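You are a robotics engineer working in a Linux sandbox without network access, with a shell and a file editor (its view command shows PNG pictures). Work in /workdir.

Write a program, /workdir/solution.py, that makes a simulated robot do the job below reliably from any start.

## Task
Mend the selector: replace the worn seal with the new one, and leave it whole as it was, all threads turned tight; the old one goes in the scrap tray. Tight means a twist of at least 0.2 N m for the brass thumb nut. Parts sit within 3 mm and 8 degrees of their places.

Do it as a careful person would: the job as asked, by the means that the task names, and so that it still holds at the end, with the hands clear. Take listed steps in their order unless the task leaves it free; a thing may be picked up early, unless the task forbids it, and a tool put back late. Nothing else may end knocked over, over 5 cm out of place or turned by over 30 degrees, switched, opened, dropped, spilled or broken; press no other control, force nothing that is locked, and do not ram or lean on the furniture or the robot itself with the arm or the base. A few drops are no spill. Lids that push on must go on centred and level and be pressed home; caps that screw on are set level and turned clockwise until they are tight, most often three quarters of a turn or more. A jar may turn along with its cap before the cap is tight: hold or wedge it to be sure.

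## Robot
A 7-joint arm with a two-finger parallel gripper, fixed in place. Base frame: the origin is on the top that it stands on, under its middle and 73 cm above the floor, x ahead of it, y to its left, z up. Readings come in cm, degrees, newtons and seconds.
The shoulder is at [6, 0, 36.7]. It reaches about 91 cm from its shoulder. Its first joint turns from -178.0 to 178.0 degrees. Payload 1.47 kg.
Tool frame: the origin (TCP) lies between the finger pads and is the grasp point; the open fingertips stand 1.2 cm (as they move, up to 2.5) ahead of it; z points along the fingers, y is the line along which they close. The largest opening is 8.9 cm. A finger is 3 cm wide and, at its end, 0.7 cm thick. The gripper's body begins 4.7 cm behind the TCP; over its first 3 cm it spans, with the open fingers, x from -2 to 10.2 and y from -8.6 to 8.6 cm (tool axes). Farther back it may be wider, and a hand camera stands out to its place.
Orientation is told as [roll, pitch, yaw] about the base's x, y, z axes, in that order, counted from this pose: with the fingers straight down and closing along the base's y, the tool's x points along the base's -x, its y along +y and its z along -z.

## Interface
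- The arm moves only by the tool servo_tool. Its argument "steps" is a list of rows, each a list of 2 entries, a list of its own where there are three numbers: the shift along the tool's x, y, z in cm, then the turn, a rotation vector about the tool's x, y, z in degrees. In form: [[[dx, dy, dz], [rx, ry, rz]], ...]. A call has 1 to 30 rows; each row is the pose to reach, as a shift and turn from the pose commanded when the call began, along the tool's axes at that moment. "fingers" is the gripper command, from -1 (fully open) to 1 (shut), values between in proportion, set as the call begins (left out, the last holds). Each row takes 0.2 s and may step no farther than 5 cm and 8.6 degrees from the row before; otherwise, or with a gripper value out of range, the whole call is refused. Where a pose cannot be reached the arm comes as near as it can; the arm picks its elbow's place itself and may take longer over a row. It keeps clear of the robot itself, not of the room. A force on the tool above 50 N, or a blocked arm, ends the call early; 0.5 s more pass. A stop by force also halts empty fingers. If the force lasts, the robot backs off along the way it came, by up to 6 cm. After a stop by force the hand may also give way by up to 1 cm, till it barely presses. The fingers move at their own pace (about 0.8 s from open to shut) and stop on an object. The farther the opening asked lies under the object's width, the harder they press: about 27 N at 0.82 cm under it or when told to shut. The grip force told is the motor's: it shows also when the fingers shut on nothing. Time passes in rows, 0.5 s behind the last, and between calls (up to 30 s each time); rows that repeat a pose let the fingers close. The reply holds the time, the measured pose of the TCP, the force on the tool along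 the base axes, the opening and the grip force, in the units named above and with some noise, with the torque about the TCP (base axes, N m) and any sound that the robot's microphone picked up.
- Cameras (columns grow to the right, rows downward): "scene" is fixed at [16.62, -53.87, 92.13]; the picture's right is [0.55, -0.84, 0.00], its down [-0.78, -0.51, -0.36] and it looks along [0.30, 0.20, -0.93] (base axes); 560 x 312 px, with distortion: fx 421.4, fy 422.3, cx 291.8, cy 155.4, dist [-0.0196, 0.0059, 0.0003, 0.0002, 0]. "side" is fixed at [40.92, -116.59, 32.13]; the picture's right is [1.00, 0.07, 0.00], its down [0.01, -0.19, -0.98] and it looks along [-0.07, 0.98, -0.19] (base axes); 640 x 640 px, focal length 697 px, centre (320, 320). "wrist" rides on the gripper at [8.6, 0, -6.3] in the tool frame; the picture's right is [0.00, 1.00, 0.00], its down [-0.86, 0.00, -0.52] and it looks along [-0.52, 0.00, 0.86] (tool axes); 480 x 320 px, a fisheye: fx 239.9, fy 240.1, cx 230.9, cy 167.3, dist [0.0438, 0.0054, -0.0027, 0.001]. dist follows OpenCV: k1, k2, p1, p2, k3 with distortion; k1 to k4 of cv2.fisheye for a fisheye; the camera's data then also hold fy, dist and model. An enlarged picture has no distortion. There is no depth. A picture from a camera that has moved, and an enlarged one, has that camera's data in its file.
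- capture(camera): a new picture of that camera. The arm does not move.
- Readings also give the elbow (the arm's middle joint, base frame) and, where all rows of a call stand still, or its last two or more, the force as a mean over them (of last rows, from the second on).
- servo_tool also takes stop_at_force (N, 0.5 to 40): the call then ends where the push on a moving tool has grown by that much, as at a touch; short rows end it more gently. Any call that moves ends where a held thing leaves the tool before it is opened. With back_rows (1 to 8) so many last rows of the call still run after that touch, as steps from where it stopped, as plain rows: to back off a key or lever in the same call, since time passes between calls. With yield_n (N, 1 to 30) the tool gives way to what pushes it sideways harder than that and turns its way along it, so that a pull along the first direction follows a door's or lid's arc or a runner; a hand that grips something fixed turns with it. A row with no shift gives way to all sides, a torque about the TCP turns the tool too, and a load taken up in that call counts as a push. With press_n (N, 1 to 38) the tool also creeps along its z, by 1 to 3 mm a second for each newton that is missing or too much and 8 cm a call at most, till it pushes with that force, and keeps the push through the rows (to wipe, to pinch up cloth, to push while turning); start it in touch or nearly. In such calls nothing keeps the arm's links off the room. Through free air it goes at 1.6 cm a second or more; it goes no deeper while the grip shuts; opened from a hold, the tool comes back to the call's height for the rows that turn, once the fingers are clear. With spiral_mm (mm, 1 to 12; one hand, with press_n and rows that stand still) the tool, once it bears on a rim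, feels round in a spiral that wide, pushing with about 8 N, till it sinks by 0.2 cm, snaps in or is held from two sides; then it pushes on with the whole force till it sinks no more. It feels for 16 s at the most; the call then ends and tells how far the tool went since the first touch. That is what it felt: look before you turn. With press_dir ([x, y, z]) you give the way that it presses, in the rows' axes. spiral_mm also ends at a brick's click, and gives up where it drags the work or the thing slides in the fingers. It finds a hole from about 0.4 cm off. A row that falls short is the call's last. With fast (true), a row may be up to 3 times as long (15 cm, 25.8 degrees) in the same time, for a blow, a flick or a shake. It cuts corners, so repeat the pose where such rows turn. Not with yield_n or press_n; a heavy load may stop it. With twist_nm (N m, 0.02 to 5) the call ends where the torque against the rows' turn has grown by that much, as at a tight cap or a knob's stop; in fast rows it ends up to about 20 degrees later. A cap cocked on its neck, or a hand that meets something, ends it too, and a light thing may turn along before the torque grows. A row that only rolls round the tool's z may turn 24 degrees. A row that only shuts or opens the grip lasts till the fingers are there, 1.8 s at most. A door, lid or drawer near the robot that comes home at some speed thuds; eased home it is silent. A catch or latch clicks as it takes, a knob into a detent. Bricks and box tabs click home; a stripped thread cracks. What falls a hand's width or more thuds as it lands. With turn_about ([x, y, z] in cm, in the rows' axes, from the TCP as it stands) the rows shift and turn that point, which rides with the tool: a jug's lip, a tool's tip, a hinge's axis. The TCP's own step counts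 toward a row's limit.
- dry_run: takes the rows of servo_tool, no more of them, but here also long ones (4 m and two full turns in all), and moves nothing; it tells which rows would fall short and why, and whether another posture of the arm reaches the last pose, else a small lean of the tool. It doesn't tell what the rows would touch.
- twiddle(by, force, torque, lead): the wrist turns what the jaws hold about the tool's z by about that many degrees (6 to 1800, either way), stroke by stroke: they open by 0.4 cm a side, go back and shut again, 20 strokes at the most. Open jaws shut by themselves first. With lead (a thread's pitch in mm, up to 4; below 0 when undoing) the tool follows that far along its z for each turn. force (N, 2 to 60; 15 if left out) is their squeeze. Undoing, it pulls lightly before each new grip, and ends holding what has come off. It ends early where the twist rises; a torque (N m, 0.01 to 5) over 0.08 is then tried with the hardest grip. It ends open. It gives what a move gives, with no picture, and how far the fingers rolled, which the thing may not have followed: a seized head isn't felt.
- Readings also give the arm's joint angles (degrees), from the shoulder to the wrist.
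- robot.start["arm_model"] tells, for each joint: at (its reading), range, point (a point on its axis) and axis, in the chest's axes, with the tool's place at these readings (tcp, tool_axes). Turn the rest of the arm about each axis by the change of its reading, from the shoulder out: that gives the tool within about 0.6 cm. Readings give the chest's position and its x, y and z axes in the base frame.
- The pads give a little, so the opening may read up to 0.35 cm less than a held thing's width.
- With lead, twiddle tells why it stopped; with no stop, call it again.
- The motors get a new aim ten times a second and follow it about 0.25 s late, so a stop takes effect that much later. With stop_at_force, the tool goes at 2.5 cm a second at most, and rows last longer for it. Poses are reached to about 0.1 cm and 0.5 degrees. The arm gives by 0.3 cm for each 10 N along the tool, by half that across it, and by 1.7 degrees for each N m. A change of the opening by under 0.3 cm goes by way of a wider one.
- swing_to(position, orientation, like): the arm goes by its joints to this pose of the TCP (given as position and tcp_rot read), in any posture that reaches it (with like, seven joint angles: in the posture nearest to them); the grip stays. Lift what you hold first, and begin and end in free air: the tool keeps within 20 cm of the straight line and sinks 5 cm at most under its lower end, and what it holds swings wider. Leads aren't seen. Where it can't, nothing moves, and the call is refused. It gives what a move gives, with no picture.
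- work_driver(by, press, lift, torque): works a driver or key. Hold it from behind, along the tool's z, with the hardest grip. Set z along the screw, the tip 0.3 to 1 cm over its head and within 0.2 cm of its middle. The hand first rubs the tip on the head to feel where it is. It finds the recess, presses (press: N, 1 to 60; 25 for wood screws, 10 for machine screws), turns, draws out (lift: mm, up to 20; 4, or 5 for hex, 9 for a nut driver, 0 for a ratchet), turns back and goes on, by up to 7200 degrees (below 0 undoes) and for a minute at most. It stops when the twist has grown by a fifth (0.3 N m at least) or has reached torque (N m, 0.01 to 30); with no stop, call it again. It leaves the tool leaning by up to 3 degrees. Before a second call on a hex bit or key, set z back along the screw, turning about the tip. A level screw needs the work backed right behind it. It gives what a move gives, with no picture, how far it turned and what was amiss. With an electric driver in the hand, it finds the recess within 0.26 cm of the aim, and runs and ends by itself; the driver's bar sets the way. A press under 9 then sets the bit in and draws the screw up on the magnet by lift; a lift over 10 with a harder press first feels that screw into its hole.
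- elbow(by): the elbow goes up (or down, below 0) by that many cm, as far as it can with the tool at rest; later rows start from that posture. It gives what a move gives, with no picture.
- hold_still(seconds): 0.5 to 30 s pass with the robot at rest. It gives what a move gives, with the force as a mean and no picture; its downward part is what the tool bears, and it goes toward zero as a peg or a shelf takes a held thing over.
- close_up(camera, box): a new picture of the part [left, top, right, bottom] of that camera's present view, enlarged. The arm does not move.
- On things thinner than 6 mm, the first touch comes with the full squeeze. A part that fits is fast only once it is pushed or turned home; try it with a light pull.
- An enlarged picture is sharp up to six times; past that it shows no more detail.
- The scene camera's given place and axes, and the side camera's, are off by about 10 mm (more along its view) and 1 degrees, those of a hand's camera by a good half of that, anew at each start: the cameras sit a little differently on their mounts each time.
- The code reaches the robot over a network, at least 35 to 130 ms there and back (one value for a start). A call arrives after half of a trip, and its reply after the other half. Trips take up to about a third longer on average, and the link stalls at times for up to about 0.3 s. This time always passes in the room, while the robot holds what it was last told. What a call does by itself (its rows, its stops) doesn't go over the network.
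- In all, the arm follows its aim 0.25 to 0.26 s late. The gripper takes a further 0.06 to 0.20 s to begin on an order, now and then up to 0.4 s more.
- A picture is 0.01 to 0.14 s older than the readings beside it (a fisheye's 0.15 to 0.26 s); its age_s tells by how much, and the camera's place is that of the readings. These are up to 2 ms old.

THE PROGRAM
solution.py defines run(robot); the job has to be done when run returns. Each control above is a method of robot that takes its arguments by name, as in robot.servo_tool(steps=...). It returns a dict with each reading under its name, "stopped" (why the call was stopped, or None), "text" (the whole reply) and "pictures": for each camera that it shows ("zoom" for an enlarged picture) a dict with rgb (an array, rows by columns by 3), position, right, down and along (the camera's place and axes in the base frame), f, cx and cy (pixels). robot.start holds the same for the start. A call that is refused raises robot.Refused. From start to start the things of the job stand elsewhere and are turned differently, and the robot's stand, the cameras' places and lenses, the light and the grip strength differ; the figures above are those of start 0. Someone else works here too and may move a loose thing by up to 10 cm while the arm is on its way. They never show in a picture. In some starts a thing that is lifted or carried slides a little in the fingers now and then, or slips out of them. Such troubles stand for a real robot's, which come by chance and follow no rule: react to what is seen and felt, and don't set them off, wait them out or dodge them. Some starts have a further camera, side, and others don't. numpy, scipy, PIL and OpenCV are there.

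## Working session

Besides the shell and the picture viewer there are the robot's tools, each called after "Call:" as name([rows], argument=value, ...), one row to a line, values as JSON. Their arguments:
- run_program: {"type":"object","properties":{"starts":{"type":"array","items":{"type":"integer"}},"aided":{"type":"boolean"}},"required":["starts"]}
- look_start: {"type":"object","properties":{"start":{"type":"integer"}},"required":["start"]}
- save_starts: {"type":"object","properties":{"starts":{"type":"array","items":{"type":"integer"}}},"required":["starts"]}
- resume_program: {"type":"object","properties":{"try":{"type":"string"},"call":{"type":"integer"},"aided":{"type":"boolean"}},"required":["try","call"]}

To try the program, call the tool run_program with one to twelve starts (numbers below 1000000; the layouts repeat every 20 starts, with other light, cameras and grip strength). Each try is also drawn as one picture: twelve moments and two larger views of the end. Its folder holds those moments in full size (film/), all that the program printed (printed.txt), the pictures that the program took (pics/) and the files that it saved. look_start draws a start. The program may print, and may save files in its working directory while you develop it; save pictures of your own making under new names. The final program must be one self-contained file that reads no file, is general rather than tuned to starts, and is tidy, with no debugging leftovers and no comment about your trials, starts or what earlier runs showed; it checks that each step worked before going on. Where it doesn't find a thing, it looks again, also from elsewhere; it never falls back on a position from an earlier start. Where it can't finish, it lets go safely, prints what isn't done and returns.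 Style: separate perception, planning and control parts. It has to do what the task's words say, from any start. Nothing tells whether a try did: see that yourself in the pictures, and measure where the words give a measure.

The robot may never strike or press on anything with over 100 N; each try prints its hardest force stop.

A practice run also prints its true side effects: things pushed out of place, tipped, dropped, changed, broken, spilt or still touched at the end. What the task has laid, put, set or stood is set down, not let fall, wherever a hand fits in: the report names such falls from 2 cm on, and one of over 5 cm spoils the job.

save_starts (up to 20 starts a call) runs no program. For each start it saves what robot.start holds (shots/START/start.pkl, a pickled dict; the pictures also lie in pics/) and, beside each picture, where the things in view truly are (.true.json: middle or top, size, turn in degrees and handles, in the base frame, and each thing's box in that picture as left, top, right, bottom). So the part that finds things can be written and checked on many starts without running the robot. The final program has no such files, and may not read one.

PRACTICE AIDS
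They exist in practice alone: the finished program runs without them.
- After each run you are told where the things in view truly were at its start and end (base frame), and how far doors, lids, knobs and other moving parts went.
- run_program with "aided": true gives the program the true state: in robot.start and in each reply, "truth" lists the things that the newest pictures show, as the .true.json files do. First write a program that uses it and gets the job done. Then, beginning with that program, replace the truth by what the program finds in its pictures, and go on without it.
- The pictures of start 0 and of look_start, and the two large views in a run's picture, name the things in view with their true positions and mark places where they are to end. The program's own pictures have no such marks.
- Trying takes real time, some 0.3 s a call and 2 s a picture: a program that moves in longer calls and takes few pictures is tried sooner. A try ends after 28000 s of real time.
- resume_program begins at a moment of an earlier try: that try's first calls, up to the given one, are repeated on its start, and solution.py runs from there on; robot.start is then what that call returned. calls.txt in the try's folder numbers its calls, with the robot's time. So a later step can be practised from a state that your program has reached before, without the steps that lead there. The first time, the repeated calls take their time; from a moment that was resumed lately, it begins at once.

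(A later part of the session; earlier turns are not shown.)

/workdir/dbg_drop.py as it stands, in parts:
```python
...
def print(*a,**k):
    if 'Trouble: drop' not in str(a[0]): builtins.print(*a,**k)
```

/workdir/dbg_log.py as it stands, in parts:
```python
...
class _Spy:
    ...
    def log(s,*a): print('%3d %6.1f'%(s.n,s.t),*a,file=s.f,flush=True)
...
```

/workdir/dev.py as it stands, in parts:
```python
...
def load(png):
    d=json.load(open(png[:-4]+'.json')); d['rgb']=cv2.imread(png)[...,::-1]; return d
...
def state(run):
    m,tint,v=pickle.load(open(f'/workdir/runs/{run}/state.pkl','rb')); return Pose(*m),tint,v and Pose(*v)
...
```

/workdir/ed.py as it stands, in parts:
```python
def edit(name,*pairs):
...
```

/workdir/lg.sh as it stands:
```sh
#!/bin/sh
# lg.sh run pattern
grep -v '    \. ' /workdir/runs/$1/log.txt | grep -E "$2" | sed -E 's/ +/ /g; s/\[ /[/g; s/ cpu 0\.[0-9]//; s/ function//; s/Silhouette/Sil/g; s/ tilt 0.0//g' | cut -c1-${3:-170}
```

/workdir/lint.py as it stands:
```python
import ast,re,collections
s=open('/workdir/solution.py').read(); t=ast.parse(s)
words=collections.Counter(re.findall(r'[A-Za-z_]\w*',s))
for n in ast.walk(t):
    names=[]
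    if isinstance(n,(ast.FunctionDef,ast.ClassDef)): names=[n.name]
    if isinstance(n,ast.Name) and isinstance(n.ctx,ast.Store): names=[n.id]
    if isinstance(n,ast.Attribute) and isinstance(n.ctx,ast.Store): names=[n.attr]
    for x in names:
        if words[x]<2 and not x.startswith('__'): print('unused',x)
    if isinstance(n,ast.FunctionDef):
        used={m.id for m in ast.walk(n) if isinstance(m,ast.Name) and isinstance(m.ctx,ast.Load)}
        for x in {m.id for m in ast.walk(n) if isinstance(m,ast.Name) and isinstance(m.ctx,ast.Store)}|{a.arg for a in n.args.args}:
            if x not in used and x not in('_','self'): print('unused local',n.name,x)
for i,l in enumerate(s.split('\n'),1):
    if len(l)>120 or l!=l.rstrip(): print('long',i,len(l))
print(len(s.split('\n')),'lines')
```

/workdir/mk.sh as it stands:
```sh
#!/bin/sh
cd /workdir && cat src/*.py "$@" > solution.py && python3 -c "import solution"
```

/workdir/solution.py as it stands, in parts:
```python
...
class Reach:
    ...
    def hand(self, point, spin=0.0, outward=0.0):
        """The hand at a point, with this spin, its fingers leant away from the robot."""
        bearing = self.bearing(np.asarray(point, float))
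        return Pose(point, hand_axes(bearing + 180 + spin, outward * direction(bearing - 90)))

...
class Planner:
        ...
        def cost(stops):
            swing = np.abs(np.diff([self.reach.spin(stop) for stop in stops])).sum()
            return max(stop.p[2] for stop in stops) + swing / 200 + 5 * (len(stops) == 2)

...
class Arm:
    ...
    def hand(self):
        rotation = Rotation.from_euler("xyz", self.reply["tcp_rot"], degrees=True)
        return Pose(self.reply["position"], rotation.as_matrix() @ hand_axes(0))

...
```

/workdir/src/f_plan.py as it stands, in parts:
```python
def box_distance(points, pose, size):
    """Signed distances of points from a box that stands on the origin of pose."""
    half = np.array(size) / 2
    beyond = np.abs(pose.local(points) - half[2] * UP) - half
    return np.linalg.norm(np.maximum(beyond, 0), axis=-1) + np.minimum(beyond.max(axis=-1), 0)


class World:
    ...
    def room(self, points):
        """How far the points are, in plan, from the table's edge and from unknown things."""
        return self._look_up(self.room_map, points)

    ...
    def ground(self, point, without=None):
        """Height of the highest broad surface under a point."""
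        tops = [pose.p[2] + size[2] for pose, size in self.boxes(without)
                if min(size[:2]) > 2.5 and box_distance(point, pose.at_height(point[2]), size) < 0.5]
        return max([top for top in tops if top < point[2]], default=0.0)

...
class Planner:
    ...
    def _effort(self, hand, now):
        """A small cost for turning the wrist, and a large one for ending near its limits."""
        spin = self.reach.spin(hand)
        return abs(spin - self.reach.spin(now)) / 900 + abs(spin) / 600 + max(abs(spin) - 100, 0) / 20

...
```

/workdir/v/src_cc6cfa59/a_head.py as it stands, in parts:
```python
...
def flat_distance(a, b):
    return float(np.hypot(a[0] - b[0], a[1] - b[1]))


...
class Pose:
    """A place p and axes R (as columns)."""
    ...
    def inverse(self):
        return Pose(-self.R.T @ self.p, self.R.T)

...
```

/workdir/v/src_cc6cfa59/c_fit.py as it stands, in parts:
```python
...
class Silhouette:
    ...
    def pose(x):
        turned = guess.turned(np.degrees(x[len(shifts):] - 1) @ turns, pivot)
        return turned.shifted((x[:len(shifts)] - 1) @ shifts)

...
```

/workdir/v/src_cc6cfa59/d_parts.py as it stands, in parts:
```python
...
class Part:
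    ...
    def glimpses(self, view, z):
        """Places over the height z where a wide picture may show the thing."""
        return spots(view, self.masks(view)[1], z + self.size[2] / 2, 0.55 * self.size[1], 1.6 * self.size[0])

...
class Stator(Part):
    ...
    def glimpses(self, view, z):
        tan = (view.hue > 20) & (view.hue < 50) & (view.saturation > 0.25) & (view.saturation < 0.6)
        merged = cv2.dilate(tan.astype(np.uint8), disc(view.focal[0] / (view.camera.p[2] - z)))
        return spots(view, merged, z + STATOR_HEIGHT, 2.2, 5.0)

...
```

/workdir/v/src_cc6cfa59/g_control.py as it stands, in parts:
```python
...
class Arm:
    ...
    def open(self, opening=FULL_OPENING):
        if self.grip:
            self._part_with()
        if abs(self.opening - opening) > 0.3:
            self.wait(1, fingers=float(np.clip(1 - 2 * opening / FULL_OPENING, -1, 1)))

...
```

```bash
cd /workdir && cat src/d_parts.py
```

```text
FLAT, FREE = np.eye(3)[:2], np.eye(3)


def slab(size, corner):
    """Corners of a box that stands on the origin and whose upright edges are rounded."""
    rounding = ring(corner, [0, size[2]], 20) @ turn(9 * UP)
    return rounding + np.sign(rounding) * [size[0] / 2 - corner, size[1] / 2 - corner, 0]


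class Part:
    """A loose thing: its shape, how it shows in a picture, and where it was last seen."""
    size, solids, masks = None, None, None
    waist = None            # diameter, lower and upper end of the round that the fingers hold
    ledge = 0.0             # height of what juts out under the waist
    rests = (0,)            # the tilts at which it stays lying
    tolerance = 0.06        # the largest misfit of a true sighting

    def __init__(self, name, pose=None):
        self.name, self.pose = name, pose
        self.fell = False

    @property
    def middle(self):
        return self.pose.apply(self.size[2] / 2 * UP)

    @property
    def toppled(self):
        return 12 < self.pose.tilt < 168

    @property
    def points(self):
        return np.vstack(self.solids)

    @property
    def boxes(self):
        """Places and sizes of boxes that hold the thing."""
        return [((0, 0, 0), self.size)]

    def glimpses(self, view, z):
        """Places over the height z where a wide picture may show the thing."""
        return spots(view, self.masks(view)[1], z + self.size[2] / 2, 0.55 * self.size[1], 1.6 * self.size[0])

    def sight(self, view, point):
        inner, outer = (outline(view, mask, point, self.size[1]) for mask in self.masks(view))
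        if inner is None:
            return None
        pixels = np.vstack([inner, inner if outer is None else outer])
        return Silhouette(view, pixels, np.arange(len(pixels)) < len(inner), self.solids)

    def locate(self, sightings, gap_under):
        """The pose that sightings from several sides show, or None; gap_under(pose) is how it would float."""
        point, landmark = triangulate(sightings), sightings[0].landmark
        yaws = range(0, 180, 20) if any(isinstance(seen, Marks) for seen in sightings) else [0]

        def lying(tilt, turns):
            tilts = ring(tilt, [0], 12 if tilt % 180 else 1)
            axes = [turn(vector) @ turn(yaw * UP) for vector in tilts for yaw in yaws]
            return best_fit(sightings, [Pose(point - R @ landmark, R) for R in axes], FREE, turns)

        def likeliest(poses, least, most):
            poses = [pose for pose in poses
                     if misfit(sightings, pose) < self.tolerance and least < gap_under(pose) < most]
            return min(poses, key=lambda pose: misfit(sightings, pose) + 0.01 * (pose.tilt > 1), default=None)

        resting = [lying(tilt, UP) for tilt in self.rests]
        return (likeliest(resting, -0.3, 0.3) or likeliest(resting, -0.3, 3.0)
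                or likeliest([lying(tilt, FREE) for tilt in range(0, 181, 45)], -1.2, 3.0))


class Nut(Part):
    size = (2 * NUT_RADIUS, 2 * NUT_RADIUS, NUT_HEIGHT)
    solids = [ring(NUT_RADIUS, [COLLAR_HEIGHT, NUT_HEIGHT]), ring(COLLAR_RADIUS, [0, COLLAR_HEIGHT], 18)]
    masks = staticmethod(brass_masks)
    rests = (0, 44, 90, 180)
    waist = (2 * NUT_RADIUS, COLLAR_HEIGHT, NUT_HEIGHT)


class WornSeal(Part):
    size = (2 * SEAL_RADIUS, 2 * SEAL_RADIUS, SEAL_HEIGHT)
    solids = [ring(SEAL_RADIUS, [0, SEAL_HEIGHT])]
    masks = staticmethod(brown_masks)
    rests = (0, 90)
    waist = (2 * SEAL_RADIUS, 0.0, SEAL_HEIGHT)


class NewSeal(WornSeal):
    masks = staticmethod(cream_masks)
    GROOVES = np.array([[x * GROOVE_LENGTH / 2, y * GROOVE_OFFSET, SEAL_HEIGHT]
                        for x, y in ((1, 1), (-1, 1), (-1, -1), (1, -1))])

    def sight(self, view, point):
        ends = groove_ends(view, point)
        return super().sight(view, point) if ends is None else Marks(view, ends, self.GROOVES)

    def locate(self, sightings, gap_under):
        """Without grooves in sight, a seal that lies flat is upside down, and one on edge faces as before."""
        pose = super().locate(sightings, gap_under)
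        if pose is None or any(isinstance(seen, Marks) for seen in sightings):
            return pose
        expected = (self.pose or Pose()).axis - 2 * UP
        return pose if pose.axis @ expected > 0 else pose @ Pose(SEAL_HEIGHT * UP, turn([180, 0, 0]))


class Stator(Part):
    size = (*PLATE_SIZE[:2], STATOR_HEIGHT)
    solids = [lattice(np.linspace(-0.5, 0.5, 13), (-0.5, 0, 0.5), (0, 1)) * PLATE_SIZE,
              ring(BOSS_RADIUS, [STATOR_HEIGHT], 8)]
    waist = (2 * BOSS_RADIUS, PLATE_SIZE[2], BOSS_TOP)
    ledge = PLATE_SIZE[2]
    boxes = [((0, 0, 0), PLATE_SIZE), ((0, 0, 0), (2 * BOSS_RADIUS, 2 * BOSS_RADIUS, STATOR_HEIGHT))]
    PORTS = ring(PORT_CIRCLE, [STATOR_HEIGHT], 6)

    def glimpses(self, view, z):
        tan = (view.hue > 20) & (view.hue < 50) & (view.saturation > 0.25) & (view.saturation < 0.6)
        merged = cv2.dilate(tan.astype(np.uint8), disc(view.focal[0] / (view.camera.p[2] - z)))
        return spots(view, merged, z + STATOR_HEIGHT, 2.2, 5.0)

    def sight(self, view, point):
        bores = port_bores(view, point + STATOR_HEIGHT / 2 * UP)
        return None if bores is None else Marks(view, bores, self.PORTS)

    def locate(self, sightings, gap_under):
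        """The ports repeat every 60 degrees; the plate's long edges tell which way it lies."""
        pose = super().locate(sightings, gap_under)
        if pose is None:
            return None
        along = np.concatenate([np.linspace(-6, -3, 8), np.linspace(3, 6, 8)])
        across = np.linspace(-0.15, 0.15, 7) + PLATE_SIZE[1] / 2

        def edge_contrast(trial):
            strips = [seen.view.sample(seen.view.grey, trial.apply(lattice(along, side * across, [PLATE_SIZE[2]])))
                      for seen in sightings for side in (-1, 1)]
            steps = np.ptp(np.reshape(strips, (-1, len(across))), axis=1)
            return np.median(np.append(steps[np.isfinite(steps)], 0))

        pose = max((pose @ Pose.level(0 * UP, yaw) for yaw in (0, 60, 120)), key=edge_contrast)
        return pose if pose.R[:, 0] @ self.pose.R[:, 0] > 0 else pose @ Pose.level(0 * UP, 180)


class Tray(Part):
    size = TRAY_SIZE
    solids = [slab(TRAY_SIZE, 1.0)]
    masks = staticmethod(red_masks)
    tolerance = 0.1

    @property
    def boxes(self):
        length, width, height = TRAY_SIZE
        ends = [((x * (length - TRAY_WALL), 0, 0), (TRAY_WALL, width, height)) for x in (-0.5, 0.5)]
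        sides = [((0, y * (width - TRAY_WALL), 0), (length, TRAY_WALL, height)) for y in (-0.5, 0.5)]
        return [((0, 0, 0), (length, width, TRAY_FLOOR))] + ends + sides

    def holds(self, part):
        return bool(np.all(np.abs(self.pose.local(part.middle)) < np.array(TRAY_SIZE) * [0.45, 0.45, 0.85]))

    def locate_in(self, view, place):
        """The tray's pose from one picture of a place on the table, or None."""
        seen = self.sight(view, place)
        if seen is None:
            return None
        guesses = [Pose.level(place * [1, 1, 0], yaw) for yaw in range(0, 180, 15)]
        pose = best_fit([seen], guesses, FLAT, UP, tries=5)
        return pose if misfit([seen], pose) < self.tolerance + 2.2 / view.scale_at(place) else None
```

```bash
cd /workdir && for r in 058_start60 058_start66 057_start66; do echo == $r; cat runs/$r/printed.txt | cut -c1-200; done; grep -h 'stopped\|force' runs/058_start66/log.txt | head -0; python3 - <<'E'
import json,glob
for s in (0,6):
    for f in sorted(glob.glob(f'/workdir/shots/{s}/pics/*scene.true.json')):
        d=json.load(open(f)); d=d['things'] if isinstance(d,dict) else d
        for x in d: print(s,x['name'],x.get('centre'),x.get('size'),x.get('turn'))
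E
```

```text
== 058_start60
5 [0, 0, 10] -82 > [0, 0, 8] t0 Trouble: x.
5 [-16, 8, 10] -5 > [-16, 8, 1] t0 Trouble: x.
5 [0, 0, 10] -53 > [0, 0, 8] t0 Trouble: x.
5 [0, 0, 10] 45 > [0, 0, 8] t0 Trouble: x.
5 [0, 9, 10] -90 > [0, 10, 4] t20 Trouble: x.
Trouble: the stator head is not held straight.
5 [-22, 6, 10] 159 > [-22, 6, 1] t0 Trouble: x.
5 [-4, 10, 10] -42 > [-5, 10, 1] t0 Trouble: x.
5 [0, 0, 10] -15 > [0, 0, 10] t0 Trouble: x.
Stopped: end of test. Not done: lift the stator head off.
== 058_start66
5 [7, -15, 10] -24 > [7, -15, 2] t0 Trouble: x.
5 [7, -15, 10] -20 > [7, -16, 2] t0 Trouble: x.
5 [0, 0, 10] -15 > [0, 0, 10] t0 Trouble: x.
5 [6, -14, 10] 23 > [6, -15, 2] t0 Trouble: x.
5 [0, -3, 10] -90 > [-6, -9, 2] t160 Trouble: x.
Trouble: a move fell short (out of reach).
Trouble: a move fell short (out of reach).
Trouble: a move fell short (out of reach).
Trouble: a move fell short (out of reach).
Trouble: a move fell short (out of reach).
Trouble: a move fell short (out of reach).
Trouble: a move fell short (out of reach).
Trouble: a move fell short (out of reach).
Stopped: the stator head was not found. Not done: lift the stator head off.
== 057_start66
X -4.1 [2.4, -8.5, 4.2] y-115 t22
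X 2.6 [-4.4, 8.4, 4.2] y-87 t23
Trouble: slant.
X 3.1 [3.2, 9.0, 4.1] y88 t21
Trouble: a move fell short (out of reach).
Trouble: a move fell short (out of reach).
Trouble: slant.
X -1.6 [-0.6, 0.2, 8.0] y-80 t0
X 3.2 [1.6, 9.5, 4.0] y-98 t20
Trouble: slant.
X 6.4 [0.9, 10.3, 1.5] y150 t0
Trouble: the stator head is not where it was seen.
X -2.0 [-1.2, -12.0, 1.5] y-106 t0
X -5.3 [3.2, -9.6, 3.9] y-122 t20
X -6.2 [-0.2, -8.2, 4.2] y55 t23
X 7.6 [-3.0, 8.8, 4.1] y96 t22
Stopped: end of test. Not done: lift the stator head off.
0 new seal [27.9, -24.9, 0.6] [3.2, 3.2, 1.2] None
0 stator head [44.9, -35.7, 8.0] [14.4, 4.0, 3.0] None
0 brass thumb nut [40.8, -31.6, 8.1] [2.5, 2.5, 1.6] None
0 brass thumb nut [49.0, -39.8, 8.1] [2.5, 2.5, 1.6] None
0 worn seal [44.9, -35.7, 5.9] [3.2, 3.2, 1.2] None
0 scrap tray None [10.0, 8.0] None
6 new seal [24.9, -21.8, 0.6] [3.2, 3.2, 1.2] None
6 stator head [41.4, -25.1, 8.0] [14.4, 4.0, 3.0] None
6 brass thumb nut [37.3, -21.0, 8.1] [2.5, 2.5, 1.6] None
6 brass thumb nut [45.5, -29.2, 8.1] [2.5, 2.5, 1.6] None
6 worn seal [41.4, -25.1, 5.9] [3.2, 3.2, 1.2] None
6 scrap tray None [10.0, 8.0] None
6 leaflet [56.7, -8.3, 13.3] [42.0, 19.3, 26.5] None
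```

View /workdir/runs/058_start66/film.png

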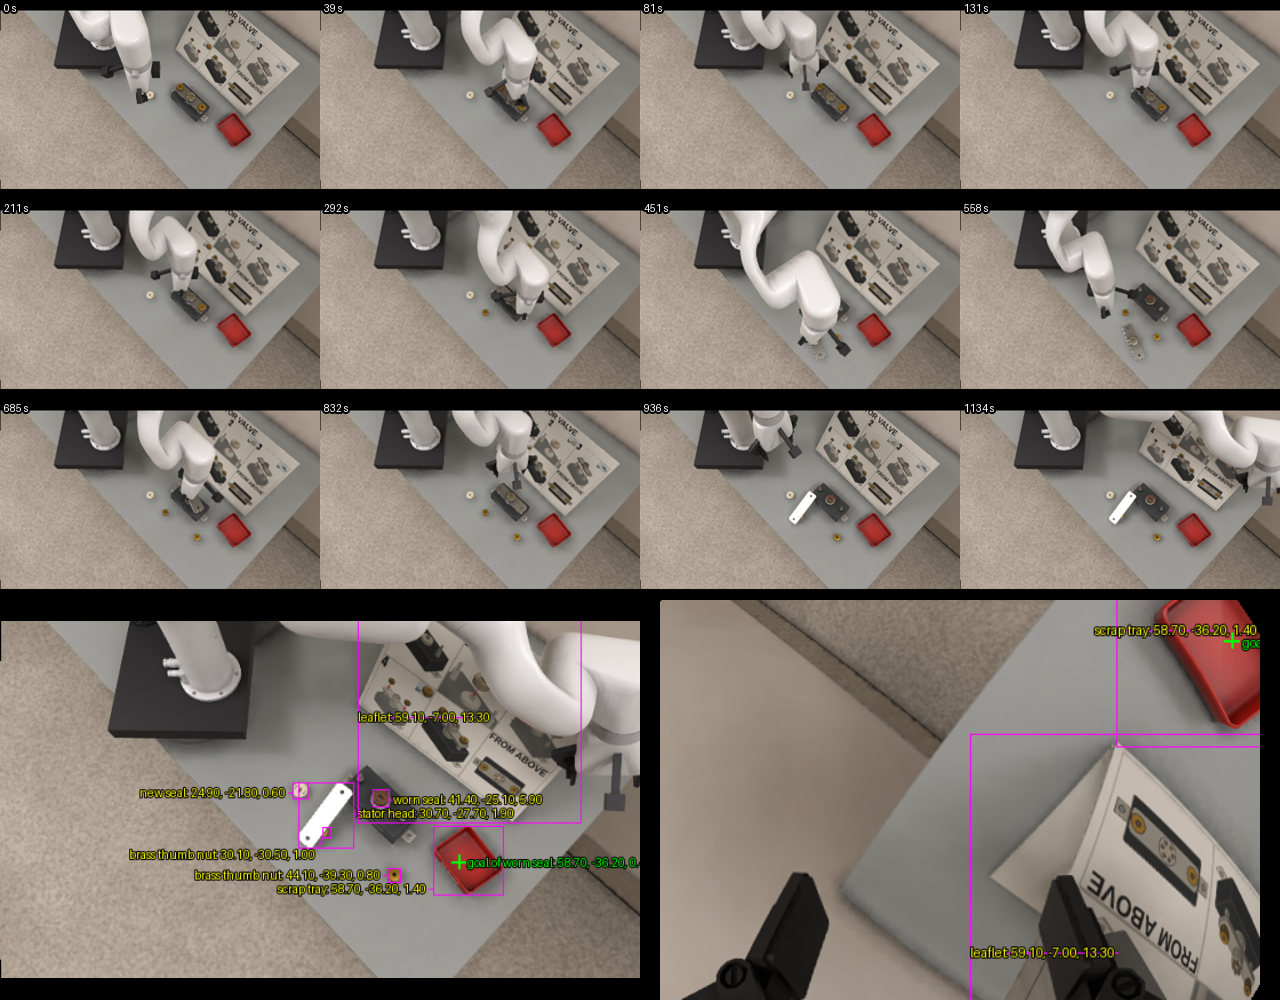

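```bash
cd /workdir && cat > contact.py <<'E'
import sys,re,ast,pickle,numpy as np
for run in sys.argv[1:]:
    st=pickle.load(open(f'runs/{run}/state.pkl','rb')); vp,vR=st[2]
    print('==',run,np.round(vp,1),round(np.degrees(np.arctan2(vR[1,0],vR[0,0]))))
    for l in open(f'runs/{run}/log.txt'):
        m=re.search(r'^\s*(\d+)\s+([\d.]+)\s+\. (\w+).* p (\[.*?\]) F (\[.*?\]) M (\[.*?\]) gap ([\d.]+) ([\d.]+) j7 (\S+) (.*) J',l)
        if not m: continue
        p,F,M=[np.array(ast.literal_eval(m.group(i))) for i in (4,5,6)]
        q=(p-vp)@vR
        if (np.hypot(F[0],F[1])>2.2 or np.linalg.norm(M)>0.25) and float(m.group(8))<5:
            print(m.group(1),m.group(3),np.round(q,1),F,M,m.group(7),m.group(9),m.group(10)[:60])
E
python3 contact.py 058_start60 058_start66 057_start66 | head -60
```

```text
== 058_start60 [ 44.9 -35.7   0. ] -45
== 058_start66 [ 41.4 -25.1   0. ] -45
404 servo [-4.5 -3.5 12.3] [-0.7 -1.3  4. ] [-0.1  -0.23 -0.06] 8.91 80.6  
405 hold_ [-4.5 -3.5 12.3] [-1.2 -2.4  4.9] [-0.1  -0.21 -0.07] 8.91 80.6  
== 057_start66 [ 41.4 -25.1   0. ] -45
```

```bash
cd /workdir && cat > leafmove.py <<'E'
import sys,glob,cv2,numpy as np,json
for run in sys.argv[1:]:
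    fs=sorted(glob.glob(f'runs/{run}/film/*'))
    print(run,[f.split('/')[-1] for f in fs][:3],len(fs))
E
python3 leafmove.py 058_start60; ls runs/058_start60/film; ls runs/058_start60/pics | head; ls runs/058_start60/pics | wc -l
```

```text
058_start60 ['00_0s.png', '01_44s.png', '02_97s.png'] 12
00_0s.png
01_44s.png
02_97s.png
03_150s.png
04_246s.png
05_381s.png
06_538s.png
07_648s.png
08_769s.png
09_909s.png
10_1089s.png
11_1254s.png
000_scene.json
000_scene.png
000_side.json
000_side.png
000_wrist.json
000_wrist.png
001_scene.json
001_scene.png
005_wrist.json
005_wrist.png
370
```

View /workdir/runs/058_start60/film.png

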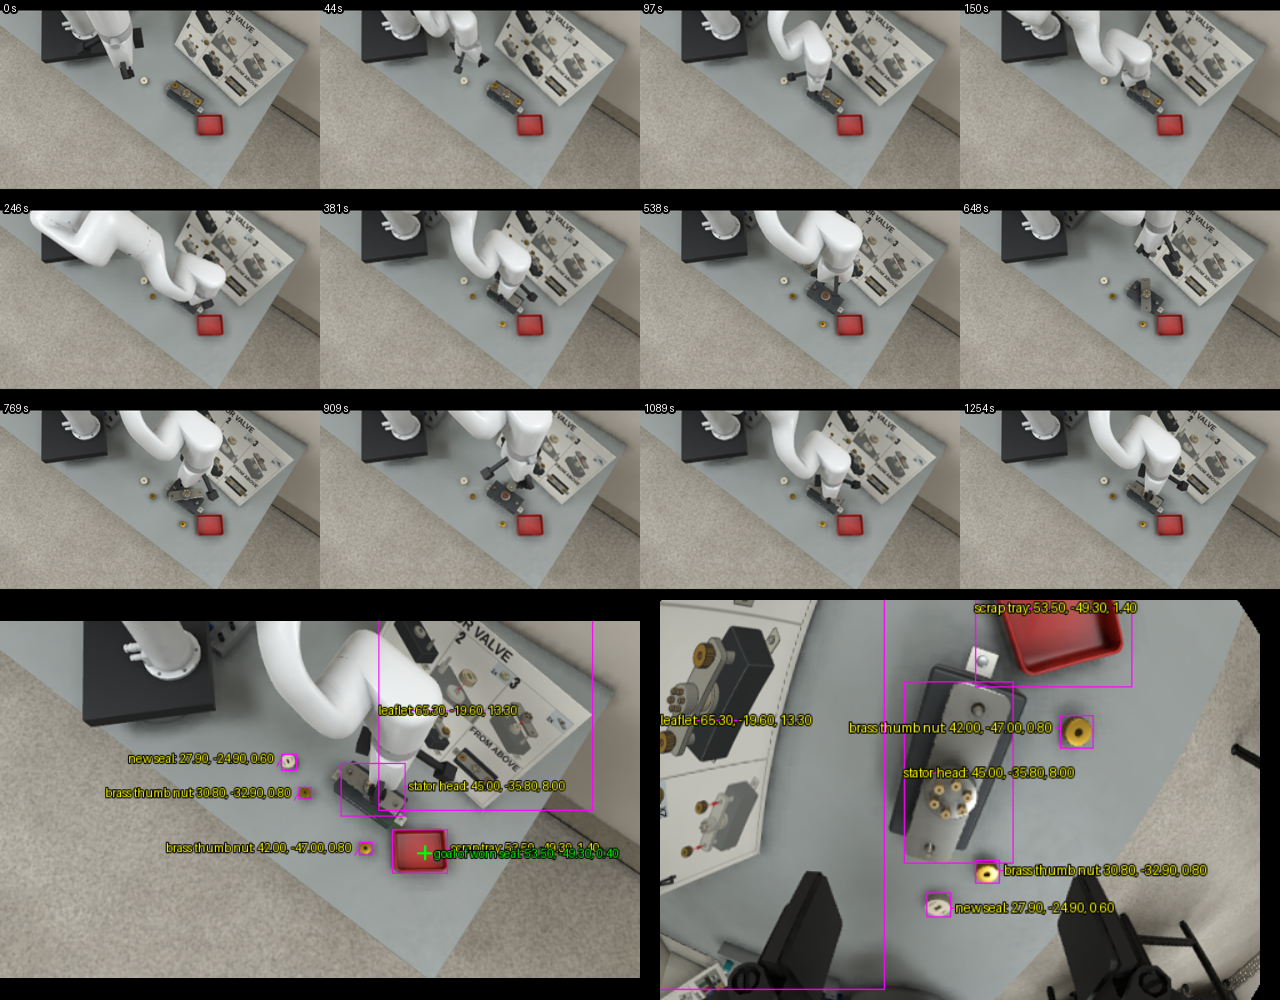

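```bash
cd /workdir && cat > leafmove.py <<'E'
import sys,glob,cv2,numpy as np,json,re
for run in sys.argv[1:]:
    fs=sorted(glob.glob(f'runs/{run}/film/*'))
    a=cv2.imread(fs[0],0); 
    s=int(run.split('start')[1])%20
    orb=cv2.goodFeaturesToTrack(a,400,0.01,5)
    out=[]
    for f in fs[1:]:
        b=cv2.imread(f,0)
        p,st,err=cv2.calcOpticalFlowPyrLK(a,b,orb,None,winSize=(15,15))
        ok=(st[:,0]==1)&(err[:,0]<10)&(orb[:,0,0]>a.shape[1]*0.72)&(orb[:,0,1]<a.shape[0]*0.5)
        d=np.median((p-orb)[ok,0],axis=0) if ok.any() else None
        out.append('%s:%s'%(f.split('_')[-1][:-4],None if d is None else np.round(d,1).tolist()))
    print(run,a.shape,' '.join(out).replace('000000','')[:700])
E
sed -i 's/np.round(d,1).tolist()/[round(float(x),1) for x in d]/' leafmove.py; python3 leafmove.py 058_start60 058_start66 057_start66 056_start72; ./lg.sh 058_start60 'RAISED' 100; ./lg.sh 057_start66 'RAISED' 100
```

```text
058_start60 (400, 640) 44s:[-0.2, -0.1] 97s:[-0.1, 0.0] 150s:[-0.1, 0.0] 246s:[0.0, 0.0] 381s:[0.0, -0.0] 538s:[0.0, -0.0] 648s:[-0.0, -0.0] 769s:[0.0, 0.0] 909s:[4.0, -3.9] 1089s:[4.0, -3.9] 1254s:[3.8, -3.8]
058_start66 (400, 640) 39s:[0.0, -0.0] 81s:[-0.0, 0.0] 131s:[-0.0, -0.0] 211s:[-0.0, -0.0] 292s:[0.0, -0.0] 451s:[0.0, -0.0] 558s:[-0.1, 0.0] 685s:[0.0, 0.0] 832s:[-0.0, 0.0] 936s:[-0.0, -0.0] 1134s:[18.3, -7.9]
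057_start66 (400, 640) 40s:[0.0, -0.0] 94s:[-0.0, -0.0] 153s:[-0.0, -0.0] 244s:[-0.0, -0.0] 383s:[0.1, 0.1] 493s:[5.0, -4.9] 615s:[8.4, -8.0] 760s:[8.6, -8.6] 899s:[11.1, -11.1] 1014s:[11.1, -11.2] 1155s:[11.1, -10.9]
056_start72 (400, 640) 33s:[-0.0, 0.0] 81s:[0.2, 0.0] 118s:[0.2, 0.0] 171s:[0.3, 0.0] 270s:[0.3, 0.0] 372s:[0.3, 0.0] 574s:[0.3, 0.0] 673s:[0.2, 0.0] 789s:[0.3, 0.0] 976s:[0.3, 0.0] 1129s:[0.2, -0.0]
258 407.8 park RAISED Trouble('x')
335 538.2 seat RAISED Trouble('x')
403 647.9 park RAISED Trouble('x')
478 768.5 seat RAISED Trouble('x')
535 861.5 park RAISED Trouble('x')
610 982.5 seat RAISED BadGrip('the stator head is not held straight')
642 1034.8 seat RAISED Trouble('x')
711 1152.8 park RAISED Trouble('x')
744 1204.5 seat RAISED Trouble('x')
393 613.1 _examine RAISED Trouble('a move fell short (out of reach)')
411 647.9 _examine RAISED Trouble('a move fell short (out of reach)')
592 922.1 pick RAISED Trouble('the stator head is not where it was seen')
```

```bash
cd /workdir && ./lg.sh 058_start66 '_examine' 170 | awk '$2>860' | sed -E 's/stator head:P\([^)]*\)//' | tail -32; python3 - <<'E'
import re,ast,pickle,numpy as np
run='058_start66'
st=pickle.load(open(f'/workdir/runs/{run}/state.pkl','rb')); vp,vR=st[2]
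for l in open(f'/workdir/runs/{run}/log.txt'):
    m=re.search(r'^\s*(\d+)\s+([\d.]+)\s+\. (\w+).* p (\[.*?\]) F (\[.*?\]) M (\[.*?\]) gap ([\d.]+) ([\d.]+) j7 (\S+) (.*) J',l)
    if m and float(m.group(2))>1060 and m.group(3)!='hold_':
        p=np.array(ast.literal_eval(m.group(4))); print(m.group(1),m.group(2),np.round((p-vp)@vR,1),m.group(5),m.group(9),m.group(10)[:70])
E
```

```text
538 880.1 _examine [ [35.697 -42.106 4.34 ] 9.656] -> False
542 885.4 _examine [ [31.189 -32.131 3. ] -75] -> False
556 912.4 _examine [ [30.769 -31.062 3. ] 45] -> False
559 918.2 _examine [ [42.109 -24.744 3. ] -75] -> False
562 924.3 _examine [ [40.262 -25.471 10.3 ] 45] -> False
565 929.3 _examine [ [31.482 -30.893 3. ] -15] -> False
568 933.6 _examine [ [40.828 -24.505 3. ] -15] -> False
574 941.6 _examine [ [32.811 -34.965 3. ] -75] -> False
577 945.6 _examine [ [45.918 -43.394 3. ] -75] -> False
581 957.6 _examine [ [5.211 -2.549 3. ] -75] -> False
584 963.9 _examine RAISED Trouble('a move fell short (out of reach)')
586 965.8 _examine RAISED Trouble('a move fell short (out of reach)')
588 967.6 _examine RAISED Trouble('a move fell short (out of reach)')
590 969.4 _examine RAISED Trouble('a move fell short (out of reach)')
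592 971.2 _examine RAISED Trouble('a move fell short (out of reach)')
594 973.0 _examine RAISED Trouble('a move fell short (out of reach)')
596 974.8 _examine RAISED Trouble('a move fell short (out of reach)')
600 982.4 _examine [ [35.697 -42.106 4.34 ] 30.000] -> False
615 1008.5 _examine [ [31.223 -30.302 3. ] -75] -> False
618 1012.7 _examine [ [41.186 -25.774 3. ] -75] -> False
621 1019.0 _examine [ [41.516 -23.846 10.3 ] 45] -> False
624 1023.1 _examine [ [31.495 -30.896 3. ] 45] -> False
627 1027.6 _examine [ [40.788 -24.513 3. ] -15] -> False
630 1031.9 _examine [ [30.742 -31.047 3. ] -15] -> False
644 1058.9 _examine [ [43.584 -36.873 3. ] -75] -> False
647 1063.7 _examine [ [41.78 -27.818 3. ] -15] -> False
650 1068.4 _examine [ [42.53 -31.492 7.5 ] -75] -> False
653 1074.8 _examine [ [66.079 -28.285 3. ] -75] -> False
657 1086.0 _examine [ [-18.869 -17.899 3. ] -75] -> False
661 1096.2 _examine [ [66.24 -26.811 3. ] 45] -> False
675 1123.4 _examine [ [69.695 -23.121 3. ] -75] -> False
678 1130.0 _examine [ [80.49 -34.212 3. ] -75] -> False
645 1062.2 [-4.8 -0.7 25. ] [-0.8, 0.1, 0.2] 8.7  
648 1066.8 [ 3.   2.8 16.5] [-0.5, -0.1, 0.8] 96.5  
651 1073.2 [20.9 22.  19.1] [-1.6, -1.4, 2.2] 133.5  
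654 1082.2 [-30.5 -25.2  26.1] [-0.2, 0.2, 0.6] 92.7  
655 1084.5 [-41.1 -35.1  25. ] [0.2, 0.4, -1.0] 81.4  
658 1092.3 [ 6.7  6.6 25.9] [-0.4, 0.2, 0.2] 10.3  
659 1094.7 [13.1 12.3 18.9] [-0.1, 0.4, 0.0] -2.1  
662 1099.8 [ -0.  -14.1  32. ] [0.0, -0.9, -0.2] -2.3  
663 1100.6 [  0.  -14.1  32. ] [-1.1, -0.2, 0.1] -2.2  
664 1104.5 [ -0. -14.  32.] [0.2, 0.1, 0.7] 116.8  
667 1110.3 [ -0. -14.  32.] [1.0, -0.2, -0.4] -2.5  
670 1116.0 [  0. -14.  32.] [-0.8, 0.3, 0.0] -122.5  
673 1121.9 [14.6 15.8 25. ] [-0.5, -0.1, 0.4] -24.2  
676 1128.4 [26.2 25.6 13.6] [-0.8, 0.4, 0.9] 81.3  
679 1130.8 [26.2 25.5 13.6] [-0.5, -0.5, -0.2] 81.3  
680 1133.9 [26.2 25.6 19.9] [0.8, -0.4, 0.2] 82.1  
```

```bash
cd /workdir && cat ed.py && cat > e1.py <<'E'
from ed import edit
edit('f',
'''                cost = slant / 8 + 25 * askew + self._effort(Pose(middle, axes), now)
''',
'''                cost = slant / 8 + 25 * askew + self._effort(Pose(middle, axes), now)
                if isinstance(part, Stator):    # with this grasp it has to go back the same way round
                    cost += self._effort(self.world.valve @ part.pose.inverse() @ Pose(middle, axes), now)
''',
'''    def gap_under(self, part, pose):
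''',
'''    def may_bear(self, part, place, z):
        """Whether a part glimpsed at a place, as lying on the height z, would be on the valve or the table by it."""
        on_table = self.room(place) > -0.6 * part.size[1] and box_distance(place, Pose(), self.ROBOT_STAND) > -2
        return on_table and flat_distance(place, self.valve.p) < 40 and abs(self.ground(place, part) - z) < 1.6

    def gap_under(self, part, pose):
''')
edit('h',
'''            places += [place for place in part.glimpses(view, z)
                       if world.room(place) > -0.6 * part.size[1] and abs(world.ground(place, part) - z) < 1.6]
''',
'''            places += [place for place in part.glimpses(view, z) if world.may_bear(part, place, z)]
''')
E
python3 - <<'E'
import json,glob,numpy as np
for s in range(20):
    f=glob.glob(f'/workdir/shots/{s}/pics/*scene.true.json')[0]
    d=json.load(open(f)); d=d['things'] if isinstance(d,dict) else d
    D={x['name']:x for x in d}
    st=np.array(D['stator head']['centre']); n=[x['centre'] for x in d if 'nut' in x['name']]
    n=sorted(n,key=lambda c:np.hypot(c[0]-6,c[1])); ex=np.array(n[1])-n[0]; ex/=np.linalg.norm(ex); R=np.array([ex,[-ex[1],ex[0],0],[0,0,1]]).T
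    def L(k):
        x=D.get(k); 
        if not x: return None
        c=x.get('centre') or x.get('top'); return np.round(((np.array(c)-st)@R)[:2]).tolist()
    print(s,'valve',st[:2],'seal',L('new seal'),D.get('new seal',{}).get('centre'),'tray',L('scrap tray'),'leaf',L('leaflet'))
E
```

```text
def edit(name,*pairs):
    import glob
    f=glob.glob(f'/workdir/src/{name}_*.py')[0] if len(name)==1 else name; s=open(f).read()
    for a,b in zip(pairs[::2],pairs[1::2]):
        if isinstance(a,tuple):
            i=s.index(a[0]); j=s.index(a[1],i+1) if a[1] else len(s); s=s[:i]+b+s[j:]
        else:
            assert s.count(a)==1,(s.count(a),a); s=s.replace(a,b)
    open(f,'w').write(s)
0 valve [ 44.9 -35.7] seal [-20.0, -4.0] [27.9, -24.9, 0.6] tray [16.0, -4.0] leaf None
1 valve [67.   6.5] seal [-26.0, 1.0] [41.0, 7.1, 0.6] tray [20.0, 2.0] leaf [-10.0, 26.0]
2 valve [ 41.4 -32.2] seal [-12.0, 10.0] [39.9, -16.3, 0.6] tray [15.0, 8.0] leaf None
3 valve [ 48.4 -39.2] seal [-7.0, -15.0] [32.5, -45.2, 0.6] tray [19.0, -9.0] leaf None
4 valve [ 44.9 -35.7] seal [-3.0, 7.0] [47.7, -28.4, 0.6] tray [16.0, -1.0] leaf [-10.0, 25.0]
5 valve [ 52.  -35.7] seal [-14.0, 1.0] [42.5, -25.0, 0.6] tray [23.0, -3.0] leaf None
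6 valve [ 41.4 -25.1] seal [-14.0, -9.0] [24.9, -21.8, 0.6] tray [20.0, 4.0] leaf [-1.0, 23.0]
7 valve [ 52.  -35.7] seal [-23.0, -12.0] [27.3, -27.9, 0.6] tray [24.0, -6.0] leaf [5.0, 24.0]
8 valve [ 11.5 -42. ] seal [0.0, -7.0] [4.4, -42.4, 0.6] tray [19.0, -9.0] leaf None
9 valve [ 41.4 -32.2] seal [7.0, -16.0] [35.2, -48.0, 0.6] tray [24.0, 4.0] leaf [6.0, 26.0]
10 valve [ 44.9 -28.6] seal [2.0, -7.0] [41.0, -35.2, 0.6] tray [21.0, 11.0] leaf None
11 valve [35.7 52. ] seal [4.0, -13.0] [47.8, 45.6, 0.6] tray [20.0, -1.0] leaf [-0.0, 26.0]
12 valve [ 34.3 -25.1] seal [-12.0, -13.0] [16.3, -25.8, 0.6] tray [17.0, -2.0] leaf [2.0, 33.0]
13 valve [ 44.9 -28.6] seal [6.0, -9.0] [42.5, -39.5, 0.6] tray [16.0, -3.0] leaf None
14 valve [ 44.9 -28.6] seal [-11.0, -5.0] [33.2, -24.4, 0.6] tray [16.0, -3.0] leaf None
15 valve [ 52.  -35.7] seal [-3.0, 15.0] [60.6, -22.8, 0.6] tray [17.0, 5.0] leaf [-1.0, 32.0]
16 valve [ 44.9 -28.6] seal [2.0, -6.0] [42.1, -34.0, 0.6] tray [21.0, -3.0] leaf [-3.0, 24.0]
17 valve [ 44.9 -35.7] seal [-19.0, 6.0] [35.6, -17.9, 0.6] tray [18.0, 1.0] leaf [5.0, 29.0]
18 valve [ 41.4 -32.2] seal [-10.0, 7.0] [38.9, -20.0, 0.6] tray [7.0, 9.0] leaf [10.0, 26.0]
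19 valve [ 48.4 -32.2] seal [-16.0, -4.0] [34.4, -23.8, 0.6] tray [1.0, 10.0] leaf [4.0, 32.0]
```

```bash
cd /workdir && cat > e1.py <<'E'
from ed import edit
edit('f',
'''                cost = slant / 8 + 25 * askew + self._effort(Pose(middle, axes), now)
''',
'''                cost = slant / 8 + 25 * askew + self._effort(Pose(middle, axes), now)
                if isinstance(part, Stator):    # with this grasp it has to go back the same way round
                    cost += self._effort(self.world.valve @ part.pose.inverse() @ Pose(middle, axes), now)
''',
'''    def gap_under(self, part, pose):
''',
'''    def may_bear(self, part, place, z):
        """Whether a part glimpsed at a place, lying on the height z, would be on the table or the valve."""
        on_table = self.room(place) > -0.6 * part.size[1] and box_distance(place, Pose(), self.ROBOT_STAND) > -2
        return on_table and abs(self.ground(place, part) - z) < 1.6

    def gap_under(self, part, pose):
''',
'''            options.append((abs(trial - spin) / 60 + outward / 15 + distance / 6 + 3 * hidden, hands))
''',
'''            astray = max(-min(self.world.room(hand.p) for hand in hands), 0)
            options.append((abs(trial - spin) / 60 + outward / 15 + distance / 6 + 3 * hidden + astray / 2, hands))
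''')
edit('h',
'''            places += [place for place in part.glimpses(view, z)
                       if world.room(place) > -0.6 * part.size[1] and abs(world.ground(place, part) - z) < 1.6]
''',
'''            places += [place for place in part.glimpses(view, z) if world.may_bear(part, place, z)]
''')
E
python3 e1.py; ./mk.sh; python3 lint.py; awk '{ if (length($0)>m) m=length($0) } END {print m}' solution.py; sed -n 1,200p src/b_view.py
```

```text
unused run
1851 lines
117
# ============================================================================
# Perception
# ============================================================================

class View:
    """One picture with its camera; tint is the colour that grey shows in."""

    def __init__(self, picture, tint=1.0):
        self.picture = picture
        rgb = np.ascontiguousarray(np.asarray(picture["rgb"]) / tint, np.float32)
        axes = np.column_stack([picture[name] for name in ("right", "down", "along")])
        self.camera = Pose(picture["position"], Rotation.from_matrix(axes).as_matrix())
        self.focal = np.array([picture["f"], picture.get("fy", picture["f"])], float)
        self.centre = np.array([picture["cx"], picture["cy"]], float)
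        self.size = np.array(rgb.shape[1::-1])
        self.fisheye = picture.get("model") == "fisheye"
        self.dist = np.array(picture.get("dist", np.zeros(5)), float)
        self.smooth = cv2.GaussianBlur(rgb, (0, 0), 0.8)
        hue, self.saturation, self.value = cv2.split(cv2.cvtColor(self.smooth, cv2.COLOR_RGB2HSV))
        self.hue = wrap(hue)
        self.grey = self.smooth.mean(axis=2)

    def _bend(self, angle):
        """Distance from the picture's centre, in focal lengths, of a ray at this angle."""
        k = self.dist
        if self.fisheye:
            return angle * np.polyval([k[3], k[2], k[1], k[0], 1], angle ** 2)
        r = np.tan(np.minimum(angle, 1.4))
        return r * np.polyval([k[1], k[0], 1], np.minimum(r, 1.2) ** 2)

    def project(self, points):
        local = self.camera.local(points)
        angle = np.arctan2(np.hypot(local[..., 0], local[..., 1]), local[..., 2])
        return unit(local[..., :2]) * self._bend(angle)[..., None] * self.focal + self.centre

    def rays(self, pixels):
        flat = (np.asarray(pixels, float) - self.centre) / self.focal
        angles = np.linspace(0, 1.4, 1400)
        angle = np.interp(np.linalg.norm(flat, axis=-1, keepdims=True), self._bend(angles), angles)
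        return np.concatenate([unit(flat) * np.sin(angle), np.cos(angle)], axis=-1) @ self.camera.R.T

    def on_level(self, pixels, z):
        """Where the pixels' rays meet the level plane at height z."""
        rays = self.rays(pixels)
        return self.camera.p + rays * (z - self.camera.p[2]) / np.minimum(rays[..., 2:], -1e-3)

    def scale_at(self, point):
        """Pixels per cm at a point."""
        local = self.camera.local(point)
        return self.focal[0] / max(np.linalg.norm(local) if self.fisheye else local[2], 1.0)

    def inside(self, pixels, margin=0):
        return np.all((pixels >= margin) & (pixels <= self.size - 1 - margin), axis=-1)

    def sample(self, image, points, outside=np.nan):
        """The image's values where the points show."""
        pixels = np.rint(self.project(points)).astype(int)
        seen = self.inside(pixels)
        pixels = np.clip(pixels, 0, self.size - 1)
        values = image[pixels[..., 1], pixels[..., 0]].astype(float)
        values[~seen] = outside
        return values


class WristView(View):
    """A wrist picture. Its camera's given pose is rough, so the hand's pose and the mount are used."""

    def __init__(self, picture, hand, mount, tint):
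        super().__init__(picture, tint)
        self.hand, self.camera = hand, hand @ mount


def brass_masks(view):
    """Pixels that are surely brass and those that may be: its flanks show pale, and steel mirrors it."""
    hued = (view.hue > 27) & (view.hue < 75) & (view.value > 18)
    sure = np.interp(view.value, [160, 230], [0.68, 0.25])
    return hued & (view.saturation > sure), hued & (view.saturation > 0.22)


def brown_masks(view):
    hued = (view.hue > 10) & (view.hue < 31) & (view.value > 18)
    return hued & (view.saturation > 0.42), hued & (view.saturation > 0.2)


def cream_masks(view):
    tinged = (view.hue > 15) & (view.hue < 70) & (view.saturation > 0.085) & (view.saturation < 0.36)
    return 2 * [(tinged & (view.value > 60)) | (np.max(view.picture["rgb"], axis=2) > 246)]


def red_masks(view):
    return 2 * [(np.abs(view.hue) < 11) & (view.saturation > 0.45) & (view.value > 35)]


def patches(mask, least=4):
    """The pixels (column, row) of each connected patch of a mask."""
    labels, _ = ndimage.label(mask)
    for number, box in enumerate(ndimage.find_objects(labels), 1):
        rows, columns = np.nonzero(labels[box] == number)
        if len(rows) >= least:
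            yield np.column_stack([columns + box[1].start, rows + box[0].start])


def spots(view, mask, z, smallest, largest):
    """Places, taken to be at height z, of the patches whose diameter is in the given range."""
    found = []
    for pixels in patches(ndimage.binary_fill_holes(mask)):
        place = view.on_level(pixels.mean(axis=0), z)
        if smallest < 2 * np.sqrt(len(pixels) / np.pi) / view.scale_at(place) < largest:
            found.append(place)
    return found


def sight_valves(view):
    """Rough poses of what looks like two brass nuts over a dark body, the likeliest first."""
    brassy = (view.hue > 24) & (view.hue < 62) & (view.saturation > 0.52) & (view.value > 40)
    nuts = spots(view, brassy, NUT_SEAT + 1.2, 1.2, 3.8)
    body = lattice(np.linspace(-6.5, 6.5, 9), (-2.8, 2.8), (1.5, 4.0))
    around = lattice(np.linspace(-12, 12, 9), (-9, 9), (0,))
    rated = []
    for a, b in combinations(nuts, 2):
        error = abs(flat_distance(a, b) - 2 * STUD_X)
        if error > 1.5:
            continue
        middle = (a + b) / 2 * [1, 1, 0]
        pose = Pose.level(middle, heading((b - a) * np.sign(np.dot(b - a, middle) + 1e-9)))
        shade = np.percentile(view.sample(view.grey, pose.apply(body), 255), 30)
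        shade /= np.median(view.sample(view.grey, pose.apply(around), 128)) + 1
        if shade < 0.75:
            rated.append((error + shade, pose))
    return [pose for _, pose in sorted(rated, key=lambda entry: entry[0])]


def surroundings(valve):
    """Points round the valve, most of which are bare table."""
    return valve.apply(np.vstack([ring(radius, [0]) for radius in (11, 14, 17)]))


def table_tint(views, valve):
    colours = [view.sample((view.smooth + 1) / (view.grey[..., None] + 1), surroundings(valve))
               for view in views]
    return np.nanmedian(np.vstack(colours), axis=0)


def table_mask(view, valve):
    """The even, colourless surface that spreads from round the valve."""
    slope = np.hypot(*np.gradient(np.log(view.grey + 8)))
    labels, _ = ndimage.label(ndimage.binary_opening((view.saturation < 0.045) & (slope < 0.03)))
    seeds = surroundings(valve)
    light = view.sample(view.grey, seeds, 0)
    counts = np.bincount(view.sample(labels, seeds[light >= 0.7 * np.median(light)], 0).astype(int))
    return np.isin(labels, np.flatnonzero(counts[1:] >= 5) + 1)
```

```bash
cd /workdir && ./mk.sh && md5sum solution.py
```

```text
d97ac4fce4a41f7f9a8d2803cdd46c3c  solution.py
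```

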